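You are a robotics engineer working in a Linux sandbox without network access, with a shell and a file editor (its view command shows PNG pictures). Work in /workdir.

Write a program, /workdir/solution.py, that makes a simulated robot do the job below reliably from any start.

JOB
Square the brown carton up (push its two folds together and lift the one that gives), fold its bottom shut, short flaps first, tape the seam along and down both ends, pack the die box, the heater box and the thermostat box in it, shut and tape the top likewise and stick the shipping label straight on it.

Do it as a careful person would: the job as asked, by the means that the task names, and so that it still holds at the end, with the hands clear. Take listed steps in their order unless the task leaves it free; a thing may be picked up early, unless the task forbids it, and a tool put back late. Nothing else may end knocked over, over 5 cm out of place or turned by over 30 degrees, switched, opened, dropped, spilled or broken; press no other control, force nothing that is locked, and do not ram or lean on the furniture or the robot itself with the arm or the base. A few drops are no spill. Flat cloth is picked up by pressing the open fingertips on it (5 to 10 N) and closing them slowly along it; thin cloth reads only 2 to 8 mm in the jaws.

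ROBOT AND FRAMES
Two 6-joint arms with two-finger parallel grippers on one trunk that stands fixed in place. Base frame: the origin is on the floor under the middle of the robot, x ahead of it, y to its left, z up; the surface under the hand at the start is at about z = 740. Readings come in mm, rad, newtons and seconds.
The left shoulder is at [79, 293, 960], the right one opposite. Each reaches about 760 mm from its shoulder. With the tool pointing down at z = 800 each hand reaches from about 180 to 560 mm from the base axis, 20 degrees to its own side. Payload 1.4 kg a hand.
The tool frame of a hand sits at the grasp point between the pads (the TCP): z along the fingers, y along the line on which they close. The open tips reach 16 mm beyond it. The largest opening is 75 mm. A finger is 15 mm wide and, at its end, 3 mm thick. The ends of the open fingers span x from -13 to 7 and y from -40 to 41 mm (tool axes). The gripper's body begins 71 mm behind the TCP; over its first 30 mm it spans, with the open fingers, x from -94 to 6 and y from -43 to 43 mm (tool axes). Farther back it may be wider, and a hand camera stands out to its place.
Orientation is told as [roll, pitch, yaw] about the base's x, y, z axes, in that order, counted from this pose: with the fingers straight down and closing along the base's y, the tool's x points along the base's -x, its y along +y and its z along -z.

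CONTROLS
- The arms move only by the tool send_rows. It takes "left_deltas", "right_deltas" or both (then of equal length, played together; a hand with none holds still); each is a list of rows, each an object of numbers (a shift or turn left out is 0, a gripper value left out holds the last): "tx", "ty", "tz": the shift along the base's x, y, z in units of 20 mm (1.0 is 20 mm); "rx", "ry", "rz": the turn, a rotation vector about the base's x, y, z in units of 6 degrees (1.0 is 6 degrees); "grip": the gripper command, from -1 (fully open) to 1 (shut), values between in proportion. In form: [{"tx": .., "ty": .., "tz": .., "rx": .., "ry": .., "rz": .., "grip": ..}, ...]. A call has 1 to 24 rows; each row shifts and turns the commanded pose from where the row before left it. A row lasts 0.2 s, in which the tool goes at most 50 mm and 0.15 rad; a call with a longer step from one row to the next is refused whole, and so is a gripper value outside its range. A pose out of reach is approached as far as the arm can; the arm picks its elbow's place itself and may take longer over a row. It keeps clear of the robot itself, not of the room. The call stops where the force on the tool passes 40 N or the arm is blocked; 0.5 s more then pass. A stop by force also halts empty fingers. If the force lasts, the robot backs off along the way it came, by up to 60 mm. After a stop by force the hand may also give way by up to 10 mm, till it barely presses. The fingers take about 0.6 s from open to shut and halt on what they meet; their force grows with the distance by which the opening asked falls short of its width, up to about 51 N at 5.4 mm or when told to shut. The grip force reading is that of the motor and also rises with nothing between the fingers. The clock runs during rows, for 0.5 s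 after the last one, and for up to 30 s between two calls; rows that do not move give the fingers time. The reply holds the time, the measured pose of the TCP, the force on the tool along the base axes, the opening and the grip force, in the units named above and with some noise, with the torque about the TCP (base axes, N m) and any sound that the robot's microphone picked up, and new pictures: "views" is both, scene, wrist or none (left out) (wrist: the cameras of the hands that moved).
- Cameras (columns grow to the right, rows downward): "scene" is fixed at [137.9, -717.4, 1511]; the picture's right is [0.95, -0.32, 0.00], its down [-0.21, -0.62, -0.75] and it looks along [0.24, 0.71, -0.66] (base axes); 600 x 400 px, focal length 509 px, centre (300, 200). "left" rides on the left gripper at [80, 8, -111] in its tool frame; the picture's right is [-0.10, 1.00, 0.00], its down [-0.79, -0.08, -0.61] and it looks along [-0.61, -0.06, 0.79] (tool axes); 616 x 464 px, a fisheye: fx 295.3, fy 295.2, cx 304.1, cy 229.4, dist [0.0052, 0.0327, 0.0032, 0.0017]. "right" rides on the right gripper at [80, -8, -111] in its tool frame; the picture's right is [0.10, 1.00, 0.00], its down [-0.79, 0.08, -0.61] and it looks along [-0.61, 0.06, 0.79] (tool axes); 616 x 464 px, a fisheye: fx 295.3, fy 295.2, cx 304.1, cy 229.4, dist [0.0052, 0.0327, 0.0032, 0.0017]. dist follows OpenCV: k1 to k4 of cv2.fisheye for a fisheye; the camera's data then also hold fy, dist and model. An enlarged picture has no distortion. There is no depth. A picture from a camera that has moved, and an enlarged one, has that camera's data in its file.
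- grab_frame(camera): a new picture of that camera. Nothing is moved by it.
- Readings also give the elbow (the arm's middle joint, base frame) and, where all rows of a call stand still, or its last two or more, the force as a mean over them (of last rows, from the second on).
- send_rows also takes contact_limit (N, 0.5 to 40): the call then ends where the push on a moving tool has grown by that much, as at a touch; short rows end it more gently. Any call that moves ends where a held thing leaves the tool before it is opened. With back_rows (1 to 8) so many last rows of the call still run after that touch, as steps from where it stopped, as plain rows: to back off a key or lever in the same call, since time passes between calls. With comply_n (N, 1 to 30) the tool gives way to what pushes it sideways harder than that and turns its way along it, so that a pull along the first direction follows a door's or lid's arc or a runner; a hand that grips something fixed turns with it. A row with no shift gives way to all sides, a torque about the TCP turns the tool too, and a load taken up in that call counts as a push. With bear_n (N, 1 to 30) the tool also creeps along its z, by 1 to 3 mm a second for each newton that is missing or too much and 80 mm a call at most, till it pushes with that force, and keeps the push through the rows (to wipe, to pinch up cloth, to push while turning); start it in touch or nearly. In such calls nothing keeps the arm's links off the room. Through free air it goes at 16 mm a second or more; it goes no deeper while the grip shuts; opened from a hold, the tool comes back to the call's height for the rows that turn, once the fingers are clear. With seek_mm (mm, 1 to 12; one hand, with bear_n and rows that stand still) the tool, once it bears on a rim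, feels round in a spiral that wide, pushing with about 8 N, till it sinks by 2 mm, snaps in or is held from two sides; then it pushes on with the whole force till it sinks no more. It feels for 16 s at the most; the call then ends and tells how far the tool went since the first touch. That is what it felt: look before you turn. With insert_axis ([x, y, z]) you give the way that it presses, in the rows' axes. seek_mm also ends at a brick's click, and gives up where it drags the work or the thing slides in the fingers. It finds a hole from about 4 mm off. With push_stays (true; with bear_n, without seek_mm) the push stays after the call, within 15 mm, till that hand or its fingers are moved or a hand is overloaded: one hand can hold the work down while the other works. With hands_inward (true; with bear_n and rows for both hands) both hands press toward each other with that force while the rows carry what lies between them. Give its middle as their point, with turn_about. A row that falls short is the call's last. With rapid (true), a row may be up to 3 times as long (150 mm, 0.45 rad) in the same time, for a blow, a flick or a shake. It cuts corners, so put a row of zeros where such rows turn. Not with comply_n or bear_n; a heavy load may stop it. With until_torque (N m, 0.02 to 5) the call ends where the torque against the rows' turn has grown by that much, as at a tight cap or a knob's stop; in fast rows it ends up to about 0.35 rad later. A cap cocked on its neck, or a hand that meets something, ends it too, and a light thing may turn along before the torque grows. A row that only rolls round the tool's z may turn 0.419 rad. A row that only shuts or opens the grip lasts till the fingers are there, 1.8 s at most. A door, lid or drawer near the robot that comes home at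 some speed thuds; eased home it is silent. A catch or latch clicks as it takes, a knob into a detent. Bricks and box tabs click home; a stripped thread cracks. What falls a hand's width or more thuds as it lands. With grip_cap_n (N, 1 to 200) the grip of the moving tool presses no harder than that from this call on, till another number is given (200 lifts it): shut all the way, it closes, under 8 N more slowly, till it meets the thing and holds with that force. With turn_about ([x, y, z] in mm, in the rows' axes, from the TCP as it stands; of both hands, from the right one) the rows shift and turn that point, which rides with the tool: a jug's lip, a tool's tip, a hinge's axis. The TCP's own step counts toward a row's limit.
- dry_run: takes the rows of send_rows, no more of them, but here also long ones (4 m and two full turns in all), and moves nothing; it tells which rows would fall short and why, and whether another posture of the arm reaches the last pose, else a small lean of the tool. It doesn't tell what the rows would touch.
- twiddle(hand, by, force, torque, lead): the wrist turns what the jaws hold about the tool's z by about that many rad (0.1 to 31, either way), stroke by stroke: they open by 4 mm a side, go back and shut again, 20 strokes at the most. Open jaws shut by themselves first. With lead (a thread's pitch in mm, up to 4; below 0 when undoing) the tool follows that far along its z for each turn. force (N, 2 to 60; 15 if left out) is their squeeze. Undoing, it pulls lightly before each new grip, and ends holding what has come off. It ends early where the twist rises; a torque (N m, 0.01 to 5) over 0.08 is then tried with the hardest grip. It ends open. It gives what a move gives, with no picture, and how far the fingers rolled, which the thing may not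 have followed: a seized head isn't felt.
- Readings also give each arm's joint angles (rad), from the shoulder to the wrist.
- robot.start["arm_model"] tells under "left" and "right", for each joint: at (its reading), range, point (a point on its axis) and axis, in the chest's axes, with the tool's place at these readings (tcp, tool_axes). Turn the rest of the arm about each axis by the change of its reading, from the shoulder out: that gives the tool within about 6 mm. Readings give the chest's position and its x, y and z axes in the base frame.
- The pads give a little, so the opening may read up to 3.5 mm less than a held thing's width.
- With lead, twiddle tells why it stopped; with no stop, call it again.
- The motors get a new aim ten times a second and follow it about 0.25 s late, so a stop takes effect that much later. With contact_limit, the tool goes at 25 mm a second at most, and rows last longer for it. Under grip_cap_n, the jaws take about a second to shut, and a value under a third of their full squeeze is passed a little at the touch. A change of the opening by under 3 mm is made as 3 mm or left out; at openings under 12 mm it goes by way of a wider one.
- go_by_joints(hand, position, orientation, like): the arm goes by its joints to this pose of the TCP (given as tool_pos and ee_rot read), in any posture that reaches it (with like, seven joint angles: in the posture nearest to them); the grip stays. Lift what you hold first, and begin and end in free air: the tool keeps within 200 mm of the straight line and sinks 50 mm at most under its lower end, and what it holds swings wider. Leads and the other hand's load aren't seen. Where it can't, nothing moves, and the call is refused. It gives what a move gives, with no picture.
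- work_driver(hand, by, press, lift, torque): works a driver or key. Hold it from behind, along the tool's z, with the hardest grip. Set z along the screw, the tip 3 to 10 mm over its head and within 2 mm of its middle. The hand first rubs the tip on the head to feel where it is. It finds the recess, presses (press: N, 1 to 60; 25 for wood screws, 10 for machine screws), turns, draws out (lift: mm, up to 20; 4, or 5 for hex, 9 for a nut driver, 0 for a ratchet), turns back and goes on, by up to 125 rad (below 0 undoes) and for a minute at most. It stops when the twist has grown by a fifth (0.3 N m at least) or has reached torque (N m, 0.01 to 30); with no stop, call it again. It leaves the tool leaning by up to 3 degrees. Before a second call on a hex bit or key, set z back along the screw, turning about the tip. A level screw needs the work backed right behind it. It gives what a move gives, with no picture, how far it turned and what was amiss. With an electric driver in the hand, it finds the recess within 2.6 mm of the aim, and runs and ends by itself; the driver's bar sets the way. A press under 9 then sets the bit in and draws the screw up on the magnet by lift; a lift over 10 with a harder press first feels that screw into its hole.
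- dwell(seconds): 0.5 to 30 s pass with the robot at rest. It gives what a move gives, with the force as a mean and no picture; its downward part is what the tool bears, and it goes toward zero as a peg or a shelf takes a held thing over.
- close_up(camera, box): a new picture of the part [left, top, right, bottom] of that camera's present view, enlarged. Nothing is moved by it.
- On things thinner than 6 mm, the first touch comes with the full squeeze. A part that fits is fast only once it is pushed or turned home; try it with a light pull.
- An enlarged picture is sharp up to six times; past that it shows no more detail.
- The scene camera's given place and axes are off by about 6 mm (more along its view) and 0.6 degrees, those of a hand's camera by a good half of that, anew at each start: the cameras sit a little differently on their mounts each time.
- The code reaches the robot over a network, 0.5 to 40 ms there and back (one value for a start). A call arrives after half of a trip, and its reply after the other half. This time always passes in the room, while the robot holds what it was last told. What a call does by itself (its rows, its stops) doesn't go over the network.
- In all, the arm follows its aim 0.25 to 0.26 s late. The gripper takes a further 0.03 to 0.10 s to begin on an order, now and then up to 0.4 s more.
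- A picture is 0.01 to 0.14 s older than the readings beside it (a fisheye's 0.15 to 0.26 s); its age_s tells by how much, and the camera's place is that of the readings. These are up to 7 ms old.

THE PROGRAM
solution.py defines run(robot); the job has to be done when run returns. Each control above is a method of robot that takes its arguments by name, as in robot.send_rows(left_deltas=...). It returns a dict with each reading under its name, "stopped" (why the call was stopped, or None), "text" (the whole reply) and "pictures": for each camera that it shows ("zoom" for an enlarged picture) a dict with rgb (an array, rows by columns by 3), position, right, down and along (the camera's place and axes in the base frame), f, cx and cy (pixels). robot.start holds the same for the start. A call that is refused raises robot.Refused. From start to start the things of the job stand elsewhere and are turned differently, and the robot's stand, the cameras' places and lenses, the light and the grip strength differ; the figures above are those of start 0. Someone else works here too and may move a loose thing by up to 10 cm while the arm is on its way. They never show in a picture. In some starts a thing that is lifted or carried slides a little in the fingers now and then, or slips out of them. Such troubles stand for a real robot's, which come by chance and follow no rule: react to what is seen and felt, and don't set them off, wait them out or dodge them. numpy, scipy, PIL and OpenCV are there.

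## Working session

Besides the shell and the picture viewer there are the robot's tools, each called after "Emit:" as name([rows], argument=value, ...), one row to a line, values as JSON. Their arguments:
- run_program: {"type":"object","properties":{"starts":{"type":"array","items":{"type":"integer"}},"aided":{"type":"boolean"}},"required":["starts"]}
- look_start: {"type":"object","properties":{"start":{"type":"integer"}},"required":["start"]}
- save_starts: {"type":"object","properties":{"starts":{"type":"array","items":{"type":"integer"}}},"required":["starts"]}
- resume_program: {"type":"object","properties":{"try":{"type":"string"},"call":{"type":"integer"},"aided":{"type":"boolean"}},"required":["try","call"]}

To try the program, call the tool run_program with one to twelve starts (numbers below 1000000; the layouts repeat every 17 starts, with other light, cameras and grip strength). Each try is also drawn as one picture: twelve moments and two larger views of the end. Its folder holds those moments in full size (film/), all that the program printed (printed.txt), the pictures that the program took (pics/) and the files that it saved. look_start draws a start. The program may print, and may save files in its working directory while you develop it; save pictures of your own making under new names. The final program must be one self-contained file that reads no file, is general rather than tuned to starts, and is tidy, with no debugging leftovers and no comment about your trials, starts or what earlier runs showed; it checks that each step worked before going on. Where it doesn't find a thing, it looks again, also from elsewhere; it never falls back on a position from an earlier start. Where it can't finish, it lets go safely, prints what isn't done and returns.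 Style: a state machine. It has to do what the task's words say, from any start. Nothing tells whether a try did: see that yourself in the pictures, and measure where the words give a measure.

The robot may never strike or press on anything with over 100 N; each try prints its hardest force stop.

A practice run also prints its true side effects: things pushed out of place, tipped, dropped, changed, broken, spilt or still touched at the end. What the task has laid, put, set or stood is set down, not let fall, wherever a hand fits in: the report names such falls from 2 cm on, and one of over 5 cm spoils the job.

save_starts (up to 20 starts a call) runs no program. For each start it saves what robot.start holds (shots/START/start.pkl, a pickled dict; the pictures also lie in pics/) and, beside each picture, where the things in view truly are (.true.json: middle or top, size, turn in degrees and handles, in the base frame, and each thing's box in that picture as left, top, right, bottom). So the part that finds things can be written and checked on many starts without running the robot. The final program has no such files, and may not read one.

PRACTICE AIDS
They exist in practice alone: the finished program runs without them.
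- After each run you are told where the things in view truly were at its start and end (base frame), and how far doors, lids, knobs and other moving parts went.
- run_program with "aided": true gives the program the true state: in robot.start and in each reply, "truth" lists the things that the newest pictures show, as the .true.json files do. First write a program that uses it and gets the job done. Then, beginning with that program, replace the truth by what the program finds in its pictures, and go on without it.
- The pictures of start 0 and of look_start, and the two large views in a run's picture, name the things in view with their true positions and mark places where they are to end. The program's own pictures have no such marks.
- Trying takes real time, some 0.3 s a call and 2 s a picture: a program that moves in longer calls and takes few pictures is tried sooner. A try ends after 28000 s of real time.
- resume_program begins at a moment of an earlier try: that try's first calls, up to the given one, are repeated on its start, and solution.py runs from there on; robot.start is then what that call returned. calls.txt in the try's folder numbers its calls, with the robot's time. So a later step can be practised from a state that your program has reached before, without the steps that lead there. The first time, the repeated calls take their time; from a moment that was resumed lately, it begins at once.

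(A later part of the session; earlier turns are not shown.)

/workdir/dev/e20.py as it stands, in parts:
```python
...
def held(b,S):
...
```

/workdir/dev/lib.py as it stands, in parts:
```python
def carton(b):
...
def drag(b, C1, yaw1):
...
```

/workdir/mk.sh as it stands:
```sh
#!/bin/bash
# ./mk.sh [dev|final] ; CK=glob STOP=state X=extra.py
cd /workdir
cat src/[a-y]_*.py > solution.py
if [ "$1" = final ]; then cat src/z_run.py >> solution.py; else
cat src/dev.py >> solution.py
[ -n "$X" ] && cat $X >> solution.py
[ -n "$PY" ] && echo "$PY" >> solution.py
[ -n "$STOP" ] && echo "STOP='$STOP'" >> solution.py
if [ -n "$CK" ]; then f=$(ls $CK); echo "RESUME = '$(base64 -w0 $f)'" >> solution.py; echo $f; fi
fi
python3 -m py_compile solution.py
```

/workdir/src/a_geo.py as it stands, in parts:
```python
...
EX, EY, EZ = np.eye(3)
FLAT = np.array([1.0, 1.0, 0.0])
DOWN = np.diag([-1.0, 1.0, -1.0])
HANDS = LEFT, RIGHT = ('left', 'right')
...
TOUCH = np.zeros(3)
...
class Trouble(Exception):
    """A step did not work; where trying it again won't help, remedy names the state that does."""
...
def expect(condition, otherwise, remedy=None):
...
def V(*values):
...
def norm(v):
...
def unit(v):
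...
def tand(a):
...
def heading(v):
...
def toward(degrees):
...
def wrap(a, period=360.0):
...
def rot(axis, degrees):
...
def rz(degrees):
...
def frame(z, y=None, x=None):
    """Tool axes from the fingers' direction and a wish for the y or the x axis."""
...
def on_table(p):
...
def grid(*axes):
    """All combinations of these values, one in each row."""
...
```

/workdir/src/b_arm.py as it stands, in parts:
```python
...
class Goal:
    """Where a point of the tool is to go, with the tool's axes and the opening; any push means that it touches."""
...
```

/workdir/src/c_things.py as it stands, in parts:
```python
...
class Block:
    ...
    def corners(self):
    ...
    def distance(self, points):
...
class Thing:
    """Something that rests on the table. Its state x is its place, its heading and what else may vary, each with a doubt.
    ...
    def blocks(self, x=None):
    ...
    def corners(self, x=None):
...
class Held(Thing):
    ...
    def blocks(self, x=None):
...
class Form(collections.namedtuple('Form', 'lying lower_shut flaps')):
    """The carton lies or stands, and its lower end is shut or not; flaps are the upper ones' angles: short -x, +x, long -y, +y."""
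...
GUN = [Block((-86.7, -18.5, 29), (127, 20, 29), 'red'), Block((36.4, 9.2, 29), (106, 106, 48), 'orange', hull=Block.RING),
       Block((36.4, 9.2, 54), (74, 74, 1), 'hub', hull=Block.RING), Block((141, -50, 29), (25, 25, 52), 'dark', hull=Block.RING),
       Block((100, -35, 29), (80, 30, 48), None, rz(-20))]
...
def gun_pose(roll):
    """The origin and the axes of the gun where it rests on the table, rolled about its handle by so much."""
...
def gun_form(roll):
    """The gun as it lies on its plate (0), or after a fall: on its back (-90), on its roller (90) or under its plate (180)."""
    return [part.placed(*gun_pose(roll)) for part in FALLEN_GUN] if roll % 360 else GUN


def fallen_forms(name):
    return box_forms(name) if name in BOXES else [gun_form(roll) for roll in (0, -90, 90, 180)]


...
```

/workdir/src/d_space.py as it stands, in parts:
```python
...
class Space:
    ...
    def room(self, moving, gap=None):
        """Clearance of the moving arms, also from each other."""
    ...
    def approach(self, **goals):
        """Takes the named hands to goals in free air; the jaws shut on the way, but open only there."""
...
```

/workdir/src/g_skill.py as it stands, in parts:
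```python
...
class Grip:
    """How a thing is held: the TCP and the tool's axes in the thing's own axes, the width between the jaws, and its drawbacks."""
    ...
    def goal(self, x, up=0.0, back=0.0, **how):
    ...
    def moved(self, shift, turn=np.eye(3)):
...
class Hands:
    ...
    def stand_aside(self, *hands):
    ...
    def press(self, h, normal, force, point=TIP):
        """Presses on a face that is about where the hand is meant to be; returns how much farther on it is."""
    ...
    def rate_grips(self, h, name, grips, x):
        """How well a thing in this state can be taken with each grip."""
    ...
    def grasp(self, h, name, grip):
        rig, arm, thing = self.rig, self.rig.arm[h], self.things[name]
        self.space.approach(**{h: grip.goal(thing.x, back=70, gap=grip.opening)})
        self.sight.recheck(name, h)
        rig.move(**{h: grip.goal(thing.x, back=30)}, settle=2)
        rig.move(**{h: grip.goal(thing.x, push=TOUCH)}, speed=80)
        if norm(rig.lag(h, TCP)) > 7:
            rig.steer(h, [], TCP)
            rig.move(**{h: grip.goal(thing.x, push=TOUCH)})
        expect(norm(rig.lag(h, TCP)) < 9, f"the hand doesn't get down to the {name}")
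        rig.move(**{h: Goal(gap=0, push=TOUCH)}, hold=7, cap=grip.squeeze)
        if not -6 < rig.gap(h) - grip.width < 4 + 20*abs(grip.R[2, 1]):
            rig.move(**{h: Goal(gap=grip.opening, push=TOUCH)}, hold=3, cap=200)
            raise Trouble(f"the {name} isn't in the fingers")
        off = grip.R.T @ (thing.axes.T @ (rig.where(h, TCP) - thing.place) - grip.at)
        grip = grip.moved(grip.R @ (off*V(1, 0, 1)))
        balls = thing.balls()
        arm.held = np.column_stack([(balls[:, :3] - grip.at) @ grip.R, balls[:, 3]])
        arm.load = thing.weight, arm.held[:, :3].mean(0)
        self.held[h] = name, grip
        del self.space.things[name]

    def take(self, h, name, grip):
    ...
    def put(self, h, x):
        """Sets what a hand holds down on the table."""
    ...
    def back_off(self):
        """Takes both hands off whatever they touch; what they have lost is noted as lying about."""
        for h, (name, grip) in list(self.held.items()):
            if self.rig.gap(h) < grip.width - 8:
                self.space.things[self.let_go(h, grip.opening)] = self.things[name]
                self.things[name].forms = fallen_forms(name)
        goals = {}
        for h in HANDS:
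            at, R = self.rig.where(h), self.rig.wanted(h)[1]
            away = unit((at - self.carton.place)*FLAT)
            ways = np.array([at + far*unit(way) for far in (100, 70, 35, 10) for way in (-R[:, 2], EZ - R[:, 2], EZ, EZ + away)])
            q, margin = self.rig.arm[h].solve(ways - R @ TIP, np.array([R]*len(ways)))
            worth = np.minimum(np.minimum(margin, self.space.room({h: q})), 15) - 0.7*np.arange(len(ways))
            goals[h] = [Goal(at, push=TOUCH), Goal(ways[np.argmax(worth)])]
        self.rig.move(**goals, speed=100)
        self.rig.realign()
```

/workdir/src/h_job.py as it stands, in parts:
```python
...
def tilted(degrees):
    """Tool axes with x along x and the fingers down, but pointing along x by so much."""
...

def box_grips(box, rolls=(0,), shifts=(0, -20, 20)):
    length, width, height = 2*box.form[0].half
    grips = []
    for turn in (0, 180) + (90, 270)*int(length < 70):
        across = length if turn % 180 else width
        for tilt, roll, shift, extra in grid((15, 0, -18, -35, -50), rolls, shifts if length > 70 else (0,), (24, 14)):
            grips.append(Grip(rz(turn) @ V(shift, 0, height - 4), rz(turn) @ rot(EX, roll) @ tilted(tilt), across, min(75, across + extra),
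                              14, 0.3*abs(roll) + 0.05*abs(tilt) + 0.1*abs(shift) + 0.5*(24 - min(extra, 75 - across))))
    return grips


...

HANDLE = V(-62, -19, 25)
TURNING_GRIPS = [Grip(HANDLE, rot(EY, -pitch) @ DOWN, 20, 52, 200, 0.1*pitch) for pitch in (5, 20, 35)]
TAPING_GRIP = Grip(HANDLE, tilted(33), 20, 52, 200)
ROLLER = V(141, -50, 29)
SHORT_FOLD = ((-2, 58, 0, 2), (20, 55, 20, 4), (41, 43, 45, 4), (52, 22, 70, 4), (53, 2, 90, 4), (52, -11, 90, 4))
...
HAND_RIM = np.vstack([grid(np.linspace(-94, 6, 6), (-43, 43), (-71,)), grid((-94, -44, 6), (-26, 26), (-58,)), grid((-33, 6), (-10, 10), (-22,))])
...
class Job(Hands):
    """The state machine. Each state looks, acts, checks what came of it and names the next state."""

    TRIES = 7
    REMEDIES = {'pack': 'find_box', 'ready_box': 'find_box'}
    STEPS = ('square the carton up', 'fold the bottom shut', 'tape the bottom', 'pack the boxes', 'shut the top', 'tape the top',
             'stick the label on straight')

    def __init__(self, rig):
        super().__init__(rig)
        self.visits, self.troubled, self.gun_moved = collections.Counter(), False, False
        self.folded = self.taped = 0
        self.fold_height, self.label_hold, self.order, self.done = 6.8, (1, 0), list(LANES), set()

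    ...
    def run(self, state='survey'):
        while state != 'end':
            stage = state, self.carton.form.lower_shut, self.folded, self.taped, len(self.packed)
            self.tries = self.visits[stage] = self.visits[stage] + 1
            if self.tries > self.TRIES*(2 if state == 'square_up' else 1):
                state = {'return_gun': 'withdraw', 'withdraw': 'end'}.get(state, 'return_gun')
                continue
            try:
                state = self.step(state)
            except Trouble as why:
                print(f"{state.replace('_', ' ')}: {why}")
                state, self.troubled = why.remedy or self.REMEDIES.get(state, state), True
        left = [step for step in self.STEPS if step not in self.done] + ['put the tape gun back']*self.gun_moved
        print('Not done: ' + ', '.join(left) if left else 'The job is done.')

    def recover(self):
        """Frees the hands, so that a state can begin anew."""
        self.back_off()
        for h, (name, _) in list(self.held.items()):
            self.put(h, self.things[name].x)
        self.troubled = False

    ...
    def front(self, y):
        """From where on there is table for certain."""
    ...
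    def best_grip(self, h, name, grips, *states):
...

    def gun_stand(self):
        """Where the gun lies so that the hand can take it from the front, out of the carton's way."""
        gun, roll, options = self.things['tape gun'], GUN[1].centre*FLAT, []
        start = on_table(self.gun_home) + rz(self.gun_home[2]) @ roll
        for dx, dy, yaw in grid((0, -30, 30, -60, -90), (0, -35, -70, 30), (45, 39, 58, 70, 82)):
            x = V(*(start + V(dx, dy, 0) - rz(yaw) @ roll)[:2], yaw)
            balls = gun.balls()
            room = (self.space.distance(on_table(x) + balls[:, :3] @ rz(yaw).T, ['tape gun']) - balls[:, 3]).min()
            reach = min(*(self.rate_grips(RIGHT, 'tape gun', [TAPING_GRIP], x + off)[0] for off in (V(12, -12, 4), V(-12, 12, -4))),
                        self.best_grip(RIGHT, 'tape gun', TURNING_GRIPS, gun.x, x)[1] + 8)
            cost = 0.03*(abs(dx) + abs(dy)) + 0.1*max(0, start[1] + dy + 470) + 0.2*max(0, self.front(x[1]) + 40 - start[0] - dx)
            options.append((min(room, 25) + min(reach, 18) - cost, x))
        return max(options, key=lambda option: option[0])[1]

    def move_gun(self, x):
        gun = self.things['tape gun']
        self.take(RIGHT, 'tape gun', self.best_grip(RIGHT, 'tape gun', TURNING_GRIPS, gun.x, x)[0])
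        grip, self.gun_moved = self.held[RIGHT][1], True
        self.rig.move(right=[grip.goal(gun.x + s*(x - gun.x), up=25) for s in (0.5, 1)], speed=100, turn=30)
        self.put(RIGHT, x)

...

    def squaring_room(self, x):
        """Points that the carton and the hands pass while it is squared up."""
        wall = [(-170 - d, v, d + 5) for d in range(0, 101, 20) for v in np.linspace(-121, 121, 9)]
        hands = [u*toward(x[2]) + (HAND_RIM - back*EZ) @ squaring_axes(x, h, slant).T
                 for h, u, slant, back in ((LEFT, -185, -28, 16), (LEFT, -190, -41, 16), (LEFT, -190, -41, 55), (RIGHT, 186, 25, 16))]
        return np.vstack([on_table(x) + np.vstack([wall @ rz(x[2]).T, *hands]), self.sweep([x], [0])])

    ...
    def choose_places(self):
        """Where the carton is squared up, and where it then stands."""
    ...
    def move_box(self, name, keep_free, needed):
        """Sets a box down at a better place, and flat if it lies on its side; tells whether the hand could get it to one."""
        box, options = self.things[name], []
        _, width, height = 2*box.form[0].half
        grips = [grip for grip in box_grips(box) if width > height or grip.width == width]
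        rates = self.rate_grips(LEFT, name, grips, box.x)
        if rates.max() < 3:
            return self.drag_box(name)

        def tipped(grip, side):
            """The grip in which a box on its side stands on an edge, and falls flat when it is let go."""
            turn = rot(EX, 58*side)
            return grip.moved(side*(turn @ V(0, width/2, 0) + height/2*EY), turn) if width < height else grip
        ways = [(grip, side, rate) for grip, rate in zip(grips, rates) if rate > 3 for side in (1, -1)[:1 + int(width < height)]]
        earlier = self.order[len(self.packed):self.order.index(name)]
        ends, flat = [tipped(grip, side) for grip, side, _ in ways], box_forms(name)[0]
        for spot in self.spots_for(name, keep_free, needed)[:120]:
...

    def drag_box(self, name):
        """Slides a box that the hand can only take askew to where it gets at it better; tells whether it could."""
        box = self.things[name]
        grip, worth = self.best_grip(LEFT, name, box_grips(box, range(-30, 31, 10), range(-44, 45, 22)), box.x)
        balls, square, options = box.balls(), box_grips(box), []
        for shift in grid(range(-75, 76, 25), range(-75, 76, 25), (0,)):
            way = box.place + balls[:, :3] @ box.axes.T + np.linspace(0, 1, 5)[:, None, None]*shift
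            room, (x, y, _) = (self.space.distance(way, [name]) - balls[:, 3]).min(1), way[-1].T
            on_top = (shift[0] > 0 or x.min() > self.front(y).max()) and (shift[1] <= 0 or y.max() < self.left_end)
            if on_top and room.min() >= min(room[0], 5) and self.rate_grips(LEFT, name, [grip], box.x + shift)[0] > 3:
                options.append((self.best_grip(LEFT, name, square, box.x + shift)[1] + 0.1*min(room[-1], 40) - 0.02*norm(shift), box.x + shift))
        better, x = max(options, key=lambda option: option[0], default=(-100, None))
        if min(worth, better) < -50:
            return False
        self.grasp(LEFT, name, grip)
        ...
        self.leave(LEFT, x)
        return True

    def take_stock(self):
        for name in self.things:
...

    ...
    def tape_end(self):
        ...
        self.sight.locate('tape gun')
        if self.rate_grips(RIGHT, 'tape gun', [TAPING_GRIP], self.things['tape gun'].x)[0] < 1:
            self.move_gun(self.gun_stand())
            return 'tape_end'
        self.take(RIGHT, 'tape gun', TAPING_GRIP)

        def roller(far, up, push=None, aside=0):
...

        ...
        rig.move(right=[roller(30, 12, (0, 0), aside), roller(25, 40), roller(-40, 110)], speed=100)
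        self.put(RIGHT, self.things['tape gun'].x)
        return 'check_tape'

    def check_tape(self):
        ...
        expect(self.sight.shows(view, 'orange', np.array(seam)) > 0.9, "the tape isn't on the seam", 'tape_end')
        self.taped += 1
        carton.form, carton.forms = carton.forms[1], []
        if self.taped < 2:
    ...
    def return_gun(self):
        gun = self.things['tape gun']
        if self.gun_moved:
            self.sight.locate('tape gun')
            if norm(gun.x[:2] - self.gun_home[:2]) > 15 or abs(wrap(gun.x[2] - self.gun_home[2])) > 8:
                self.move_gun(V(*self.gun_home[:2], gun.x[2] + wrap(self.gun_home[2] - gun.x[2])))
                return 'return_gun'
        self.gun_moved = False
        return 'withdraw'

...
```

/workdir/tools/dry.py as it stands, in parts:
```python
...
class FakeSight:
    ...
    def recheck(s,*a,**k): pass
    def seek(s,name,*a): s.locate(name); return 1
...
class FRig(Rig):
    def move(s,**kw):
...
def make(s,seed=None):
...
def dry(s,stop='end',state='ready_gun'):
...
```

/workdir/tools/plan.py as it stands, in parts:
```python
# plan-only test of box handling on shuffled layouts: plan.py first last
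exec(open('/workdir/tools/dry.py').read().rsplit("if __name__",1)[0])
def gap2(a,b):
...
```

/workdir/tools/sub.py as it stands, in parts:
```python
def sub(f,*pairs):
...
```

```bash
cd /workdir && cat src/d_space.py && sed -n 95,291p src/b_arm.py
```

```text
# ---------------------------------------------------------------- free space

class Space:
    """Plans the arms' ways among the things that are known."""

    def __init__(self, rig):
        self.rig, self.arm, self.things = rig, rig.arm, {}
        chest = V(*rig.now['chest position'])
        self.body = [Block(chest - 390*EZ, (392, 1100, 600)), Block(chest - 260*EZ, (216, 1000, 600))]
        self.room_parts = [Block((500, 0, TABLE - 200), (2000, 3000, 400))]
        self.random = np.random.default_rng(0)

    @contextlib.contextmanager
    def supposing(self, changes):
        """For a while other things stand in for the named ones; None takes one away."""
        before = self.things
        self.things = {name: thing for name, thing in (before | changes).items() if thing}
        try:
            yield
        finally:
            self.things = before

    def blocks(self, without=()):
        return [block for name, thing in self.things.items() if name not in without for block in thing.blocks()]

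    def distance(self, points, without=()):
        """From each point to the nearest thing."""
        return np.min([block.distance(points) for block in self.blocks(without)], 0)

    def clearance(self, h, q, gap=None, without=(), touching=(), tips=True):
        """Least distance from an arm in these postures to the things, the table and the robot's body.

        The things without are left out; those that it is touching don't count for the fingers, nor does anything for loose tips."""
        centres, radii = self.arm[h].spheres(q, gap)
        body = [Block(block.centre, 2*(block.half + self.rig.berth)) for block in self.body]
        parts = [(body, slice(7 - Arm.LINKS)), (self.blocks([*without, *touching]) + self.room_parts, slice(0 if tips else Arm.TIPS, None)),
                 ([block for name in touching for block in self.things[name].blocks()], slice(Arm.FINGERS, None))]
        return np.min([(block.distance(centres[..., balls, :]) - radii[balls]).min(-1) for blocks, balls in parts for block in blocks], 0)

    def apart(self, left, right, gaps=(None, None)):
        """Least distance between the arms in these postures."""
        (a, ra), (b, rb) = self.arm[LEFT].spheres(left, gaps[0]), self.arm[RIGHT].spheres(right, gaps[1])
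        square = dot(a, a)[..., :, None] + dot(b, b)[..., None, :] - 2*a @ np.swapaxes(b, -1, -2)
        return (np.sqrt(np.maximum(square, 0)) - ra[:, None] - rb).min((-1, -2))

    def room(self, moving, gap=None):
        """Clearance of the moving arms, also from each other."""
        q = {h: moving.get(h, self.arm[h].q) for h in HANDS}
        least = self.apart(q[LEFT], q[RIGHT]) - 25
        for h in moving:
            least = np.minimum(least, self.clearance(h, q[h]))
        return least

    def free(self, start, end, need):
        """Is the straight way by the joints clear? Near its ends less room will do."""
        n = 2 + int(max(np.abs(end[h] - start[h]).max() for h in end)/0.05)
        s = np.linspace(0, 1, n)
        room = self.room({h: start[h] + s[:, None]*(end[h] - start[h]) for h in end})
        steps = np.arange(n)
        return bool((room >= np.minimum(need, np.minimum(room[0] + 3*steps, room[-1] + 3*steps[::-1]) - 2)).all())

    def route(self, h, end):
        """Postures that lead one arm to a posture."""
        arm = self.arm[h]
        start = arm.q
        lifted = np.array([arm.solve(p + up*EZ, R)[0] for p, R in map(arm.pose, (start, end)) for up in (50, 100, 160, 230)])
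        for need in (25, 12):
            if self.free({h: start}, {h: end}, need):
                return [end]
            share = self.random.uniform(size=(600, 1))
            vias = start + share*(end - start) + self.random.normal(size=(600, 6))*0.35*self.random.uniform(0.3, 1.5, (600, 1))
            vias = np.vstack([lifted, sorted(vias, key=lambda q: norm(q - start) + norm(q - end))])
            vias = vias[arm.margin(vias) > 10]
            first, second = [], []
            for via in vias[self.room({h: vias}) > need + 10][:80]:
                there, onward = self.free({h: start}, {h: via}, need), self.free({h: via}, {h: end}, need)
                if there and onward:
                    return [via, end]
                first += [via]*there
                second += [via]*onward
            pairs = sorted(((a, b) for a in first[:12] for b in second[:12]), key=lambda pair: norm(pair[0] - pair[1]))
            for a, b in pairs[:40]:
                if self.free({h: a}, {h: b}, need):
                    return [a, b, end]
        return None

    def travel(self, gaps={}, **ends):
        """Takes the named arms to these postures: together if that is clear, else one by one."""
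        ends = {h: q for h, q in ends.items() if np.abs(q - self.arm[h].q).max() > 0.005 or h in gaps}
        if ends and self.free({h: self.arm[h].q for h in ends}, ends, 25):
            return self.rig.move(**{h: Goal(q=q, gap=gaps.get(h)) for h, q in ends.items()})
        while ends:
            for h in ends:
                way = self.route(h, ends[h]) if self.room({h: ends[h]}) > -15 else None
                if way is not None:
                    self.rig.move(**{h: [Goal(q=q, gap=gaps.get(h)) for q in way]})
                    del ends[h]
                    break
            else:
                raise Trouble(f"no free way for the {' or '.join(ends)} arm")

    def rate(self, h, at, R, point=TIP, **how):
        """How well poses are reached: the lesser of the joints' margin (degrees) and the clearance (mm)."""
        q, margin = self.arm[h].solve(at - R @ point, R)
        return np.minimum(margin, self.clearance(h, q, **how) + 5)

    def approach(self, **goals):
        """Takes the named hands to goals in free air; the jaws shut on the way, but open only there."""
        gaps = {h: goal.gap for h, goal in goals.items() if goal.gap is not None}
        wider = {h: Goal(gap=gaps.pop(h)) for h in list(gaps) if gaps[h] > self.arm[h].gap + 3}
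        self.travel(gaps, **{h: self.posture(h, goal.at, goal.R, goal.point) for h, goal in goals.items()})
        if wider:
            self.rig.move(**wider, hold=1)

    def posture(self, h, at, R, point=TIP):
        q, margin = self.arm[h].solve(at - R @ point, R)
        if margin < -5:
            raise Trouble(f'out of reach for the {h} arm')
        return q

    def hiding(self, h, q, eye, points):
        """The share of these points that an arm hides from a camera."""
        centres, radii = self.arm[h].spheres(q)
        sight, offset = unit(points - eye), centres - eye
        along = offset @ sight.T
        hit = (dot(offset, offset)[..., None] - along**2 < (radii[:, None] + 8)**2) & (along < np.linalg.norm(points - eye, axis=1))
        return hit.any(-2).mean(-1)

    def make_way(self, eye, points, hands=HANDS, berth=0):
        """Takes the arms out of a camera's sight of these points, and at least a berth away from them."""
        ends = {}
        for h in hands:
            arm = self.arm[h]
            turns = (0, 20) if h == LEFT else (-100, -80, -60, -40, -20, 0, 20)
            q = np.radians([(turn, lift, bend, np.clip(pitch - lift - bend, -70, 70), 90, 0) for turn in turns
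                            for lift in (-40, -20, 0, 20) for bend in (60, 80, 100, 120) for pitch in (120, 160)])
            q[:, 5] = np.clip(arm.q[5], -0.8, 0.8)
            q = np.vstack([arm.q, q])
            near = np.linalg.norm((arm.spheres(q)[0] - points.mean(0))*FLAT, axis=-1).min(1) < berth
            cost = np.abs(q - arm.q).max(1) + 12*self.hiding(h, q, eye, points) + 10*near
            ends[h] = q[np.argmin(cost + 20*((self.room({h: q}) < 30) | (arm.margin(q) < 8)))]
        self.travel(**ends)
        self.command[2] = max(self.command[2], self.CRANK + 0.1)
        return self.command

    def observe(self, q):
        """In free air: learns each joint's sag and friction (a Kalman filter) from where it came to rest."""
        moved, wound = q - self.seen, self.command - q - self.effort
        for j in range(6):
            P = self.doubt[j] + np.diag([2e-3 + 0.01*min(1.0, norm(moved)), 3e-4])**2
            if abs(self.lean[j]) > 0.95 and moved[j]*self.lean[j] > 0.006:
                H = V(1, np.sign(self.lean[j]))
                gain = P @ H/(H @ P @ H + 4e-3**2)
                step = gain*np.clip(wound[j] - self.sag[j] - H[1]*self.drag[j], -0.04, 0.04)
                self.sag[j] += step[0]
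                self.drag[j] = np.clip(self.drag[j] + step[1], 0.4*self.FRICTION[j], 2*self.FRICTION[j])
                P = P - np.outer(gain, H @ P)
            self.doubt[j] = P
        self.sag = np.clip(self.sag, wound - 1.2*self.drag, wound + 1.2*self.drag)
        self.lean = np.clip((wound - self.sag)/self.drag, -1, 1)
        self.believed = self.seen = q

    def steer(self, q, normals, point, gain):
        """In touch: winds the joints up against the error that lies across these directions."""
        error = self.q - q
        if len(normals):
            N = self.levers(self.q, point) @ np.array(normals).T
            give = N/self.STIFFNESS[:, None]
            error = error - give @ np.linalg.solve(N.T @ give, N.T @ error)
        self.trim = self.trim + gain*error

    def spheres(self, q, gap=None):
        """Centres and radii of balls that cover the arm, the hand and what it holds; the fingertips come first."""
        half = (self.gap if gap is None else gap)/2
        fingers = [(x, s*(half + r - 1), z, r) for z, xs, r in (
            (12, (-3, 2), 4), (-2, (-11, 0), 6), (-18, (-22, -2), 8), (-35, (-38, -21, -4), 10), (-53, (-72, -50, -28, -7), 13))
            for x in xs for s in (-1, 1)]
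        body = [(x, y, -84, 14) for x in (-80, -56, -32, -8) for y in (-29, 29)] + [(-80, 0, -84, 14), (-8, 0, -84, 14)]
        rest = [(-44, 0, -115, 31), (-44, 0, -145, 33), (20, 0, -115, 10), (50, 0, -120, 10), (90, 0, -121, 20)]
        local = np.vstack([fingers + body + rest, self.held])
        points, R, axes = self.chain(q)
        shoulder, elbow, knuckle, wrist, tcp = (points[..., k, :] for k in range(5))
        crank = elbow + 60*unit(cross(knuckle - elbow, axes[..., 2, :]))
        out, up = self.side*axes[..., 4, :], (knuckle - wrist)/self.WRIST
        links = [wrist, wrist + 45*out] + [wrist + 74*out + 18*(a*up + b*axes[..., 3, :]) for a in (-1, 1) for b in (-1, 1)]
        links += [knuckle + s*(crank - knuckle) for s in (0, 0.25, 0.5, 0.75, 1)]
        links += [elbow + s*(shoulder - elbow) for s in (0, 0.25, 0.5, 0.75, 1)]
        centres = np.concatenate([tcp[..., None, :] + local[:, :3] @ np.swapaxes(R, -1, -2), np.stack(links, -2)], -2)
        return centres, np.concatenate([local[:, 3], [38, 34, 16, 16, 16, 16, 42, 38, 38, 45, 50, 48, 40, 40, 40, 45]])


class Goal:
    """Where a point of the tool is to go, with the tool's axes and the opening; any push means that it touches."""

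    def __init__(self, at=None, R=None, gap=None, push=None, point=TIP, q=None):
        self.at, self.R, self.gap, self.point, self.q = at, R, gap, point, q
        self.touch = push is not None
        self.push = push if self.touch else np.zeros(3)


class Rig:
    """Both arms: turns goals into rows and keeps the readings."""

    def __init__(self, robot):
        self.robot, self.now, self.heard = robot, robot.start, ''
        self.arm, self.nominal = ({h: Arm(h, robot.start) for h in HANDS} for _ in range(2))
        self.sent, self.adrift, self.berth = {}, set(), 0
        for h in HANDS:
            self.rest(h)

    def rest(self, h):
        self.arm[h].rest(self.joints(h))
        self.sent[h] = self.reading(h)

    def realign(self):
        """After a stop the commanded pose isn't known for sure; a move by the joints, in free air, sets it anew."""
        for h in sorted(self.adrift):
            self.adrift.remove(h)
            p, R = self.sent[h]
            self.call('go_by_joints', hand=h, position=p.tolist(), orientation=Rotation.from_matrix(R @ DOWN).as_euler('xyz').tolist(),
                      like=list(self.now[h + '_joint angles']))
            self.arm[h].observe(self.joints(h))

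    def call(self, name, **arguments):
        try:
            reply = getattr(self.robot, name)(**arguments)
        except self.robot.Refused as why:
            raise Trouble(f'the robot refused: {why}') from why
        if 'left_tool_pos' in reply:
            self.now = reply
        self.heard += ''.join(line for line in reply['text'].split('\n') if line.startswith('heard'))
        return reply

    def reading(self, h):
        return V(*self.now[h + '_tool_pos']), Rotation.from_euler('xyz', self.now[h + '_ee_rot']).as_matrix() @ DOWN

    def joints(self, h):
        return self.nominal[h].solve(*self.reading(h))[0]

    def pose(self, h):
        return self.arm[h].pose(self.joints(h))

    def where(self, h, point=TIP):
        p, R = self.pose(h)
        return p + R @ point

    def wanted(self, h, point=TIP):
        p, R = self.arm[h].pose(self.arm[h].q)
        return p + R @ point, R

    def lag(self, h, point=TIP):
        return self.where(h, point) - self.wanted(h, point)[0]

    def force(self, h):
        return V(*self.now[h + '_contact_force'])

    def gap(self, h):
        return self.now[h + '_finger_gap']

    def leg(self, h, goal, speed, turn):
        """Number of rows to a goal, and the joints as a function of the share of the way."""
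        arm = self.arm[h]
        q0, (p0, R0) = arm.q, self.wanted(h, goal.point)
        if goal.q is not None:
            p, R = arm.pose(q0 + np.linspace(0, 1, 6)[:, None]*(goal.q - q0))
            way = np.linalg.norm(np.diff(p + R @ goal.point, axis=0), axis=1).max()*5
            swing = max(norm(log_rot(b @ a.T)) for a, b in zip(R, R[1:]))*5
            return max(way/speed, math.degrees(max(swing, np.abs(goal.q - q0).max()/1.5))/turn)/0.2, lambda s: q0 + s*(goal.q - q0)
        shift = np.zeros(3) if goal.at is None else goal.at - p0
        swing = np.zeros(3) if goal.R is None else log_rot(goal.R @ R0.T)

        def joints(s):
            R = exp_rot(s*swing) @ R0
            q, margin = arm.solve(p0 + s*shift - R @ goal.point, R)
            self.margin = min(self.margin, margin)
            return np.clip(q, arm.low + 0.02, arm.high - 0.02)
        return max(norm(shift)/speed, math.degrees(norm(swing))/turn)/0.2, joints

    def move(self, speed=230, turn=40, hold=0, settle=0, cap=None, **ways):
        """Moves the named hands through their goals, in step; with settle, till they are that near (mm)."""
        ways = {h: w if isinstance(w, list) else [w] for h, w in ways.items() if w}
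        rows = {h: [] for h in ways}
        self.margin = 90.0
        last = max(map(len, ways.values())) - 1
        for k in range(last + 1):
            goals = {h: w[min(k, len(w) - 1)] for h, w in ways.items()}
            legs = {h: self.leg(h, g, speed, turn) for h, g in goals.items()}
            length = max(leg[0] for leg in legs.values())
            head, tail = [0.5]*int(k == 0 and length > 1.5), [0.6, 0.25]*(k == last)
            steps = head + [1.0]*max(k < last, math.ceil(length - sum(head + tail) - 0.05)) + tail
            effort = {h: self.arm[h].effort for h in ways}
            for h, g in goals.items():
                self.arm[h].trim = self.arm[h].trim*g.touch
            for s in np.cumsum(steps)/sum(steps):
                aims = {}
                for h, g in goals.items():
                    arm, q = self.arm[h], legs[h][1](s)
                    wound = (1 - s)*effort[h] + s*arm.windup(q, g.push, g.point)
                    aims[h] = self.nominal[h].pose(arm.aim(q, wound))
                self.add_rows(rows, aims, goals)
        self.send({h: r + [{'tx': 0.0}]*hold for h, r in rows.items()}, **({'grip_cap_n': cap} if cap else {}))
        free = [h for h, g in goals.items() if not g.touch]
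        for h in goals:
            if h in free and h not in self.adrift:
                self.arm[h].observe(self.joints(h))
            self.arm[h].seen = self.joints(h)
        for _ in range(3*bool(settle)):
            off = {h: Goal(point=goals[h].point) for h in free if norm(self.lag(h, goals[h].point)) > settle}
            if off:
                self.move(**off)

    def steer(self, h, normals=(), point=TIP, gain=0.6):
        self.arm[h].steer(self.joints(h), normals, point, gain)

    def add_rows(self, rows, aims, goals):
        steps = {h: np.concatenate([(p - self.sent[h][0])/20, np.degrees(log_rot(R @ self.sent[h][1].T))/6])
                 for h, (p, R) in aims.items()}
        parts = math.ceil(max(max(norm(s[:3])/2.48, norm(s[3:])/1.42, 1e-6) for s in steps.values()))
        for h, step in steps.items():
            row = dict(zip(('tx', 'ty', 'tz', 'rx', 'ry', 'rz'), map(float, step/parts)))
            if goals[h].gap is not None:
                row['grip'] = float(np.clip(1 - goals[h].gap/37.5, -1, 1))
            rows[h] += [row]*parts
            self.sent[h] = aims[h]

    def send(self, rows, **options):
        for i in range(0, len(next(iter(rows.values()))), 24):
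            reply = self.call('send_rows', **{h + '_deltas': r[i:i + 24] for h, r in rows.items()}, **options)
            for h in HANDS:
                self.arm[h].gap = self.gap(h)
            if reply['stopped'] or 'out of reach' in reply['text']:
                for h in rows:
                    self.arm[h].restraint += 0.15*(f'({h} hand): the arm was blocked' in reply['text'] and self.arm[h].effort.any())
                    self.rest(h)
                self.adrift |= set(rows)
                self.berth += 6*("robot's body" in reply['text'])
                raise Trouble(f"the {' and '.join(rows)} hand was stopped: {reply['stopped'] or 'out of reach'}")
```

```bash
cd /workdir && cat > /tmp/e1.py <<'EOF'
exec(open('tools/sub.py').read())
s=open('src/h_job.py').read()
def cut(a,b):
    i=s.index(a); j=s.index(b,i); return s[i:j]
sub('h_job.py',
("""HANDLE = V(-62, -19, 25)
TURNING_GRIPS = [Grip(HANDLE, rot(EY, -pitch) @ DOWN, 20, 52, 200, 0.1*pitch) for pitch in (5, 20, 35)]
TAPING_GRIP = Grip(HANDLE, tilted(33), 20, 52, 200)
""","""def handle_grips(form):
    \"\"\"Grips on the gun's handle from the side that is up, with the hand clear of the rest of the gun.\"\"\"
    handle, width = form[0], 2*form[0].half[2 if gun_roll(form) % 180 else 1]
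    grips = [Grip(handle.centre + (25 - back)*handle.axes[:, 0] - 4*EZ, rot(EY, -pitch) @ rz(turn) @ DOWN, width, width + 32, 200,
                  0.1*pitch + 0.15*back + 0.02*turn) for pitch, turn, back in grid((5, 20, 35, 50), (0, 180), (0, 25, 50))]
    return [grip for grip in grips if min(part.distance(grip.at + HAND_RIM @ grip.R.T).min() for part in form[1:]) > 7]


def gun_turned(x, dx, dy, yaw):
    \"\"\"The gun's state after a shift, and a turn about its roll to this heading.\"\"\"
    return V(*(V(x[0] + dx, x[1] + dy, 0) + (rz(x[2]) - rz(yaw)) @ GUN[1].centre)[:2], yaw)


TAPING_GRIP = Grip(V(-62, -19, 25), tilted(33), 20, 52, 200)
TIPPING = {0: (0, 0), 90: (38, 0), 180: (252, 270), 270: (322, 0)}
"""),
("""    TRIES = 7
    REMEDIES = {'pack': 'find_box', 'ready_box': 'find_box'}
""","""    TRIES = collections.defaultdict(lambda: 7, square_up=14, ready_gun=14, return_gun=14)
    REMEDIES = {'pack': 'find_box', 'ready_box': 'find_box', 'tape_end': 'ready_gun'}
"""),
("self.TRIES*(2 if state == 'square_up' else 1):","self.TRIES[state]:"),
("""        self.visits, self.troubled, self.gun_moved = collections.Counter(), False, False
""","""        self.visits, self.troubled = collections.Counter(), False
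        self.gun, self.gun_moved = self.things['tape gun'], False
"""),
("""            self.put(h, self.things[name].x)
        self.troubled""","""            self.things[name].forms = fallen_forms(name)
            self.put(h, self.things[name].x)
        self.troubled"""),
(cut("    def gun_stand(self):","    def squaring_room"),
'''    def drag(self, h, name, spots, grips):
        """Presses the shut fingers on one of these spots of a thing, and slides it toward where one of these grips fits."""
        rig, thing = self.rig, self.things[name]
        balls, shifts = thing.balls(), []
        for shift in grid(range(-75, 76, 25), range(-75, 76, 25), (0,)):
            way = thing.place + balls[:, :3] @ thing.axes.T + np.linspace(0, 1, 5)[:, None, None]*shift
            room, (x, y, _) = (self.space.distance(way, [name]) - balls[:, 3]).min(1), way[-1].T
            on_top = (shift[0] >= 0 or x.min() > self.front(y).max()) and (shift[1]*y.mean() <= 0 or np.abs(y).max() < self.left_end)
            if on_top and room.min() >= min(room[0], 5):
                shifts.append((self.best_grip(h, name, grips, thing.x + shift)[1] + 0.1*min(room[-1], 40) - 0.02*norm(shift), shift))
        shift, options = max(shifts, key=lambda option: option[0])[1], []
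        axes = np.array([frame(V(tand(a), tand(b), -1), x=toward(c)) for a, b, c in grid(*[range(-45, 46, 15)]*2, range(0, 360, 45))])
        for cost, spot in enumerate(thing.place + spots @ thing.axes.T):
            rates = np.min([self.space.rate(h, spot + way, axes, gap=0, tips=False, **{how: [name]})
                            for way, how in ((50*EZ, 'touching'), (0, 'touching'), (shift, 'without'))], 0)
            options += [(min(rate, 15) - 20*R[2, 2] - cost, rate, spot, R) for rate, R in zip(rates, axes)]
        _, rate, spot, R = max(options, key=lambda option: option[0])
        if rate < 0 or not shift.any():
            return False
        self.space.approach(**{h: Goal(spot + 50*EZ, R, 0)})
        self.sight.recheck(name, h)
        rig.move(**{h: Goal(spot + 15*EZ)}, settle=2)
        rig.move(**{h: Goal(spot, push=TOUCH)}, speed=50)
        end = spot - self.press(h, -EZ, 7)*EZ + shift
        rig.move(**{h: Goal(end, push=3*unit(shift) - 7*EZ)}, speed=40)
        thing.x = thing.x + shift
        rig.move(**{h: [Goal(end + 5*EZ, push=TOUCH), Goal(end + 50*EZ)]}, speed=100)
        return True

    def gun_room(self, x):
        balls = Thing(GUN).balls()
        return (self.space.distance(on_table(x) + balls[:, :3] @ rz(x[2]).T, ['tape gun']) - balls[:, 3]).min()

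    def gun_stand(self):
        """Where the gun lies so that the hand can take it from the front, out of the carton's way."""
        home, grips, options = self.gun.x, handle_grips(GUN), []
        roll = self.gun.blocks()[1].centre
        for dx, dy, yaw in grid((0, -30, 30, -60, -90), (0, -35, -70, 30), (45, 39, 58, 70, 82)):
            x = gun_turned(home, dx, dy, yaw)
            reach = min(*(self.rate_grips(RIGHT, 'tape gun', [TAPING_GRIP], x + off)[0] for off in (V(12, -12, 4), V(-12, 12, -4))),
                        max(0, self.best_grip(RIGHT, 'tape gun', grips, home, x)[1] + 8))
            cost = 0.03*(abs(dx) + abs(dy)) + 0.1*max(0, roll[1] + dy + 470) + 0.2*max(0, self.front(x[1]) + 40 - roll[0] - dx)
            options.append((min(self.gun_room(x), 25) + min(reach, 18) - cost, x))
        return max(options, key=lambda option: option[0])[1]

    def move_gun(self, x):
        """One step on the gun's way to lying in this state: it is slid into reach, set down so that it tips over toward its
        plate, or carried as near as one grip allows."""
        gun, grips = self.gun, handle_grips(self.gun.form)
        roll, rates = gun_roll(gun.form), self.rate_grips(RIGHT, 'tape gun', grips, gun.x)
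        if rates.max() < 3:
            top = gun.form[1].centre*FLAT + gun.form[1].corners()[:, 2].max()*EZ
            expect(self.drag(RIGHT, 'tape gun', top[None], grips), 'no way to take the tape gun')
            self.gun_moved, gun.forms = True, fallen_forms('tape gun')
            return
        (p, R), (tipped_p, tipped_R) = gun_pose(roll), gun_pose(TIPPING[roll][0])
        tip = tipped_p - tipped_R @ R.T @ p, tipped_R @ R.T
        ends, options = [grip.moved(*tip) for grip in grips], []
        for dx, dy, turn in grid((0, -40, 40), (0, 40, -40), sorted(range(-160, 181, 20), key=abs)):
            spot, exact = gun_turned(x, dx, dy, x[2] + turn), not (dx or dy or turn or roll)
            reach = np.minimum(rates, self.rate_grips(RIGHT, 'tape gun', ends, spot))
            place = 15 if exact else min(self.gun_room(spot), 15) - 0.04*(abs(dx) + abs(dy)) - 0.06*abs(turn)
            options += [(min(rate, 15) - grip.cost + place, grip, spot) for rate, grip in zip(reach, grips) if rate > 3]
            if exact and options:
                break
        expect(options, 'no place for the tape gun')
        _, grip, spot = max(options, key=lambda option: option[0])
        self.take(RIGHT, 'tape gun', grip)
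        grip, way = self.held[RIGHT][1].moved(*tip), V(*(spot - gun.x)[:2], wrap(spot[2] - gun.x[2]))
        self.held[RIGHT], self.gun_moved = ('tape gun', grip), True
        if roll:
            gun.form = gun_form(TIPPING[roll][1])
        elif abs(way[2]) < 75 and all(self.gun_room(gun.x + s*way) > 0 for s in (0.25, 0.5, 0.75)):
            self.rig.move(right=[grip.goal(gun.x + s*way, up=25) for s in (0.5, 1)], speed=100, turn=30)
        self.put(RIGHT, spot)

    def find_gun(self):
        if not self.sight.seek('tape gun'):
            self.gun.forms = fallen_forms('tape gun')
            raise Trouble("can't find the tape gun")

    def bring_gun(self, x):
        """Tells whether the gun lies on its plate in this state; if it doesn't, it is moved."""
        gun = self.gun
        if gun_roll(gun.form) or max(norm(gun.x[:2] - x[:2])/15, abs(wrap(gun.x[2] - x[2]))/7) > max(1, self.tries/4):
            self.move_gun(x)
            return False
        gun.forms = []
        return True

    def ready_gun(self):
        """Lays the gun ready for taping: at first, and after a mishap."""
        self.find_gun()
        if not self.gun_moved:
            self.gun_home, self.gun_place = self.gun.x.copy(), self.gun_stand()
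        if not self.bring_gun(self.gun_place):
            return 'ready_gun'
        return 'check_tape' if self.folded else 'make_room'

'''),
("""            return self.drag_box(name)
""","""            return self.drag(LEFT, name, V(0, 0, height) + np.outer((0, -0.35, 0.35, -0.7, 0.7), box.form[0].half*EX), grips)
"""),
(cut("    def drag_box(self","    def take_stock"),""),
("""        if self.rate_grips(RIGHT, 'tape gun', [TAPING_GRIP], self.things['tape gun'].x)[0] < 1:
            self.move_gun(self.gun_stand())
            return 'tape_end'
        self.take(RIGHT, 'tape gun', TAPING_GRIP)
""","""        expect(self.rate_grips(RIGHT, 'tape gun', [TAPING_GRIP], self.gun.x)[0] > 3 - 2*self.tries, "the tape gun doesn't lie ready")
        self.take(RIGHT, 'tape gun', TAPING_GRIP)
        self.gun_moved = True
"""),
("self.put(RIGHT, self.things['tape gun'].x)\n        return 'check_tape'","self.put(RIGHT, self.gun_place)\n        return 'check_tape'"),
("""        self.taped += 1
        carton.form, carton.forms = carton.forms[1], []""","""        self.taped += 1
        carton.form, carton.forms = carton.form._replace(flaps=Form.SHUT), []"""),
(cut("        gun = self.things['tape gun']\n        if self.gun_moved:","        self.gun_moved = False\n        return 'withdraw'"),
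"""        if self.gun_moved:
            self.find_gun()
            if not self.bring_gun(self.gun_home):
                return 'return_gun'
"""),
("""def box_grips(box, rolls=(0,), shifts=(0, -20, 20)):""","def box_grips(box):"),
("""        for tilt, roll, shift, extra in grid((15, 0, -18, -35, -50), rolls, shifts if length > 70 else (0,), (24, 14)):
            grips.append(Grip(rz(turn) @ V(shift, 0, height - 4), rz(turn) @ rot(EX, roll) @ tilted(tilt), across, min(75, across + extra),
                              14, 0.3*abs(roll) + 0.05*abs(tilt)""","""        for tilt, shift, extra in grid((15, 0, -18, -35, -50), (0, -20, 20) if length > 70 else (0,), (24, 14)):
            grips.append(Grip(rz(turn) @ V(shift, 0, height - 4), rz(turn) @ tilted(tilt), across, min(75, across + extra),
                              14, 0.05*abs(tilt)"""),
)
sub('g_skill.py',("4 + 20*abs(grip.R[2, 1]):","4:"))
sub('c_things.py',("def fallen_forms(name):",'''def gun_roll(form):
    return 90*(round(heading(form[0].axes[2, ::-1])/90) % 4)


def fallen_forms(name):'''),
("on its back (-90), on its roller (90) or under its plate (180)","on its roller (90), under its plate (180) or on its back (270)"),
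("FALLEN_GUN] if roll % 360 else GUN","FALLEN_GUN] if roll else GUN"),
("for roll in (0, -90, 90, 180)]","for roll in (0, 90, 180, 270)]"))
EOF
python3 /tmp/e1.py && PY="MAXT=7" ./mk.sh && cat tools/sv.py && cat tools/dry.py | head -70; grep -n "def heading" -A3 src/a_geo.py; grep -n "def grid" -A3 src/a_geo.py
```

```text
# exec this; then job,view=shot('runs/064_start7',k); draw(view,blocks,out)
import glob, json, os
from PIL import Image
exec(''.join(open(f).read() for f in sorted(glob.glob('/workdir/src/[a-y]_*.py')))+open('/workdir/src/dev.py').read())
ROBOT=None
def pic(f):
    d=json.load(open(f[:-4]+'.json')); d['rgb']=np.array(Image.open(f).convert('RGB')); return d
def unpack(f):
    r=Up(io.BytesIO(zlib.decompress(open(f,'rb').read()))).load(); r[0].sight.wide.grey=np.zeros((400,600)); return r
def files(d): return [f for f in sorted(glob.glob(d+'/pics/*.png')) if not os.path.basename(f).startswith('000')]
def shot(d,k):
    job,cam,kw=unpack(f'{d}/sv_{k:03d}.pkl'); F=files(d); n=len(glob.glob(d+'/sv_*.pkl')); f=F[len(F)-n+k-1]
    return job,Sight0.view(job.sight,cam,pic(f),**kw)
def draw(view,blocks,out=None,paint=None):
    im=np.clip(view.rgb*170,0,255) if paint is None else np.dstack([np.clip(view.paint(paint),0,1)*255]*3)
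    im=(im*(0.55+0.45*view.whole[...,None])).astype(np.uint8).copy()
    o=view.outline(blocks) if blocks else None
    if o is not None:
        a,b,sh,n,p=o; uv=view.project(np.vstack([k.corners() for k in blocks])); at=uv[a]+sh[:,None]*(uv[b]-uv[a])
        off,clear,sight=view.edges(at,n,p,5)
        for q,f,c,s in zip(at,off,clear,sight): cv2.circle(im,(round(q[0]),round(q[1])),1,(0,255,0) if c>0.3 and abs(f)<2.5 else (255,0,0) if s else (0,120,255),-1)
    if out: Image.fromarray(im).save(out)
    return im
def sheet(ims,out='/tmp/m.png',cols=3,w=520):
    ims=[cv2.resize(i,(w,w*2//3),interpolation=cv2.INTER_AREA) for i in ims]; ims+=[0*ims[0]]*(-len(ims)%cols)
    Image.fromarray(np.vstack([np.hstack(ims[i:i+cols]) for i in range(0,len(ims),cols)])).save(out)
def log(*a): pass
exec(open('/workdir/tools/lay.py').read().split("if __name__")[0]); exec(open('/workdir/tools/fake.py').read())
import collections, traceback
from multiprocessing import Pool
cv2.setNumThreads(1)
class FakeSight:
    def __init__(s,rig,space): s.things=things_of_the_job(); s.space=space
    def locate(s,name,*a,**k):
        t=s.space.things[name]=s.things[name]
        if getattr(t,"skews",0): t.x[3]=85
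    def recheck(s,*a,**k): pass
    def seek(s,name,*a): s.locate(name); return 1
    def check_hold(s,*a): return None
    def shows(s,v,p,pts): return p!='white' or len(pts)>100
    def measure(s,v,t): return t.x
    def __getattr__(s,n): return lambda *a,**k: None
    wide=type('W',(),dict(eye=V(138,-717,1511)))
Sight=FakeSight
def expect(c,o,r=None):
    if not c and ('no room' in o or 'no way' in o): raise Trouble(o)
class FRig(Rig):
    def move(s,**kw):
        Rig.move(s,**kw); J=s.job
        s.worst=min(s.worst,s.margin)
        if s.margin<4: J.note+=f' <{list(kw)[0][0]}{traceback.extract_stack()[-2].name}:{traceback.extract_stack()[-2].lineno} {s.margin:.0f}>'
        s.near=min(s.near,float(J.space.apart(s.arm[LEFT].q,s.arm[RIGHT].q)))
    def gap(s,h):
        g=Rig.gap(s,h); return s.want.get(h,0) if g<1 else g
    def joints(s,h): return s.arm[h].q if hasattr(s.arm[h],'q') else Rig.joints(s,h)
def make(s,seed=None):
    rig=FRig(Fake(s)); rig.want={}; J=Job(rig); rig.job=J; J.tries=1; L=layout(s)
    if 'tape gun' not in L:
        L['tape gun']=things_of_the_job()['tape gun']; c=L['carton'].corners(); L['tape gun'].x=V(L['carton'].x[0]+30,c[:,1].min()-100,15)
    if 'leaflet' not in L: L['leaflet']=Thing(LEAFLET); L['leaflet'].x=V(max(690,L['carton'].corners()[:,0].max()+115),-170,-90)
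    for n,t in L.items():
        if n in J.things: J.things[n].x=t.x; t=J.things[n]
        J.space.things[n]=t
    take=J.grasp
    def take2(h,name,grip):
        rig.want[h]=grip.width; J.note+=f' {name[:2]}(c{grip.cost:.0f})'*(name!='tape gun'); take(h,name,grip)
    let=J.let_go
    def let2(h,gap): rig.want[h]=0; return let(h,gap)
    J.lower=lambda h,goals:(rig.move(**{h:goals}),0)[1]
    J.grasp=take2; J.let_go=let2; J.note=''
    J.measure_table(); return J
def dry(s,stop='end',state='ready_gun'):
    J=make(s); rig=J.rig; o=f'{s}:'; pics=[]
    while state!=stop:
        rig.worst=rig.near=99; t0=time.time(); J.note=''
        try: new=getattr(J,state)()
        except Trouble as e: o+=f' [{state} TROUBLE {e} @{traceback.extract_tb(e.__traceback__)[-2].name}]'; new=stop
        o+=f' {state[:6]}{state[-2:]}{J.note} m{rig.worst:.0f}'+(f' a{rig.near:.0f}' if rig.near<60 else '')+(f' {time.time()-t0:.0f}s' if time.time()-t0>8 else '')+';'
        if new=='square_up':
            c=Carton(); c.x[:3]=J.flat_place
            pics.append(plan_pic(J.space.things,f'{s} {J.flat_place} {J.bench}',[('blue',b) for b in c.blocks()[::3]]))
        state=new
    return o+f' t={rig.now["clock"]:.0f}',pics
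if __name__=='__main__':
    ss=[int(a) for a in sys.argv[1:]] or range(17); P=[]
    for o,p in Pool(2).imap(dry,ss): print(o); P+=p
    if P: mont(P,4,432)
65:def heading(v):
66-    return math.degrees(math.atan2(v[1], v[0]))
67-
68-
106:def grid(*axes):
107-    """All combinations of these values, one in each row."""
108-    return np.stack(np.meshgrid(*axes, indexing='ij'), -1).reshape(-1, len(axes)).astype(float)
109-
```

```bash
cd /workdir && cat > tools/gundry.py <<'EOF'
exec(open('/workdir/tools/dry.py').read().split("if __name__=='__main__':")[0])
def case(a):
    s,x,roll=a; J=make(s); rig=J.rig; st='ready_gun'
    while st=='ready_gun': st=J.ready_gun()
    J.choose_places(); c=J.carton; c.form=Form(False,False,(85,85,48,48)); c.x[:4]=*J.bench,-45,90; J.folded=4; J.stand_aside(*HANDS)
    J.gun.x=V(*x); J.gun.form=gun_form(roll); o=f'{s} home{J.gun_home.round()} place{J.gun_place.round()} from {x} {roll}:'; st='ready_gun'
    if J.space.distance(J.gun.corners(),['tape gun']).min()<0: return o+' overlap'
    drag=J.drag
    def drag2(*a): J.note+=' DRAG'; return drag(*a)
    J.drag=drag2
    for J.tries in range(1,9):
        rig.worst=99; t0=time.time(); J.note=''
        try: st=J.ready_gun()
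        except Trouble as e: o+=f' TROUBLE {e}'; break
        if st!='ready_gun': break
        o+=f'{J.note} {J.gun.x.round()}r{gun_roll(J.gun.form)} m{rig.worst:.0f} {time.time()-t0:.0f}s;'
    return o
if __name__=='__main__':
    r=np.random.default_rng(int(sys.argv[1]))
    C=[(4,(453,-518,98),270),(8,(583,-468,99),270),(13,(657,-450,105),0),(1,(661,-374,96),0),(12,(551,-536,152),180)]*(sys.argv[1]=='0')
    C+=[(int(r.integers(17)),(int(r.uniform(380,680)),int(r.uniform(-580,-330)),int(r.uniform(0,180))),int(r.choice([0,90,180,270,270]))) for _ in range(int(sys.argv[2]))]
    for o in Pool(2).imap(case,C): print(o.replace('. ',' ').replace('.]',']').replace('  ',' '))
EOF
nproc; time python3 tools/gundry.py 0 9
```

```text
2multiprocessing.pool.RemoteTraceback: 
"""
Traceback (most recent call last):
  File "/workdir/tools/gundry.py", line 4, in case
    while st=='ready_gun': st=J.ready_gun()
                              ~~~~~~~~~~~^^
  File "<string>", line 218, in ready_gun
  File "<string>", line 208, in bring_gun
  File "<string>", line 190, in move_gun
  File "<string>", line 270, in take
  File "<string>", line 39, in take2
  File "<string>", line 249, in grasp
  File "<string>", line 111, in approach
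  File "<string>", line 91, in travel
  File "<string>", line 23, in move
AttributeError: 'FRig' object has no attribute 'worst'
"""

The above exception was the direct cause of the following exception:

Traceback (most recent call last):
  File "/workdir/tools/gundry.py", line 22, in <module>
    for o in Pool(2).imap(case,C): print(o.replace('. ',' ').replace('.]',']').replace('  ',' '))
             ~~~~~~~~~~~~^^^^^^^^
AttributeError: 'FRig' object has no attribute 'worst'

real	0m7.139s
user	0m13.102s
sys	0m0.207s
```

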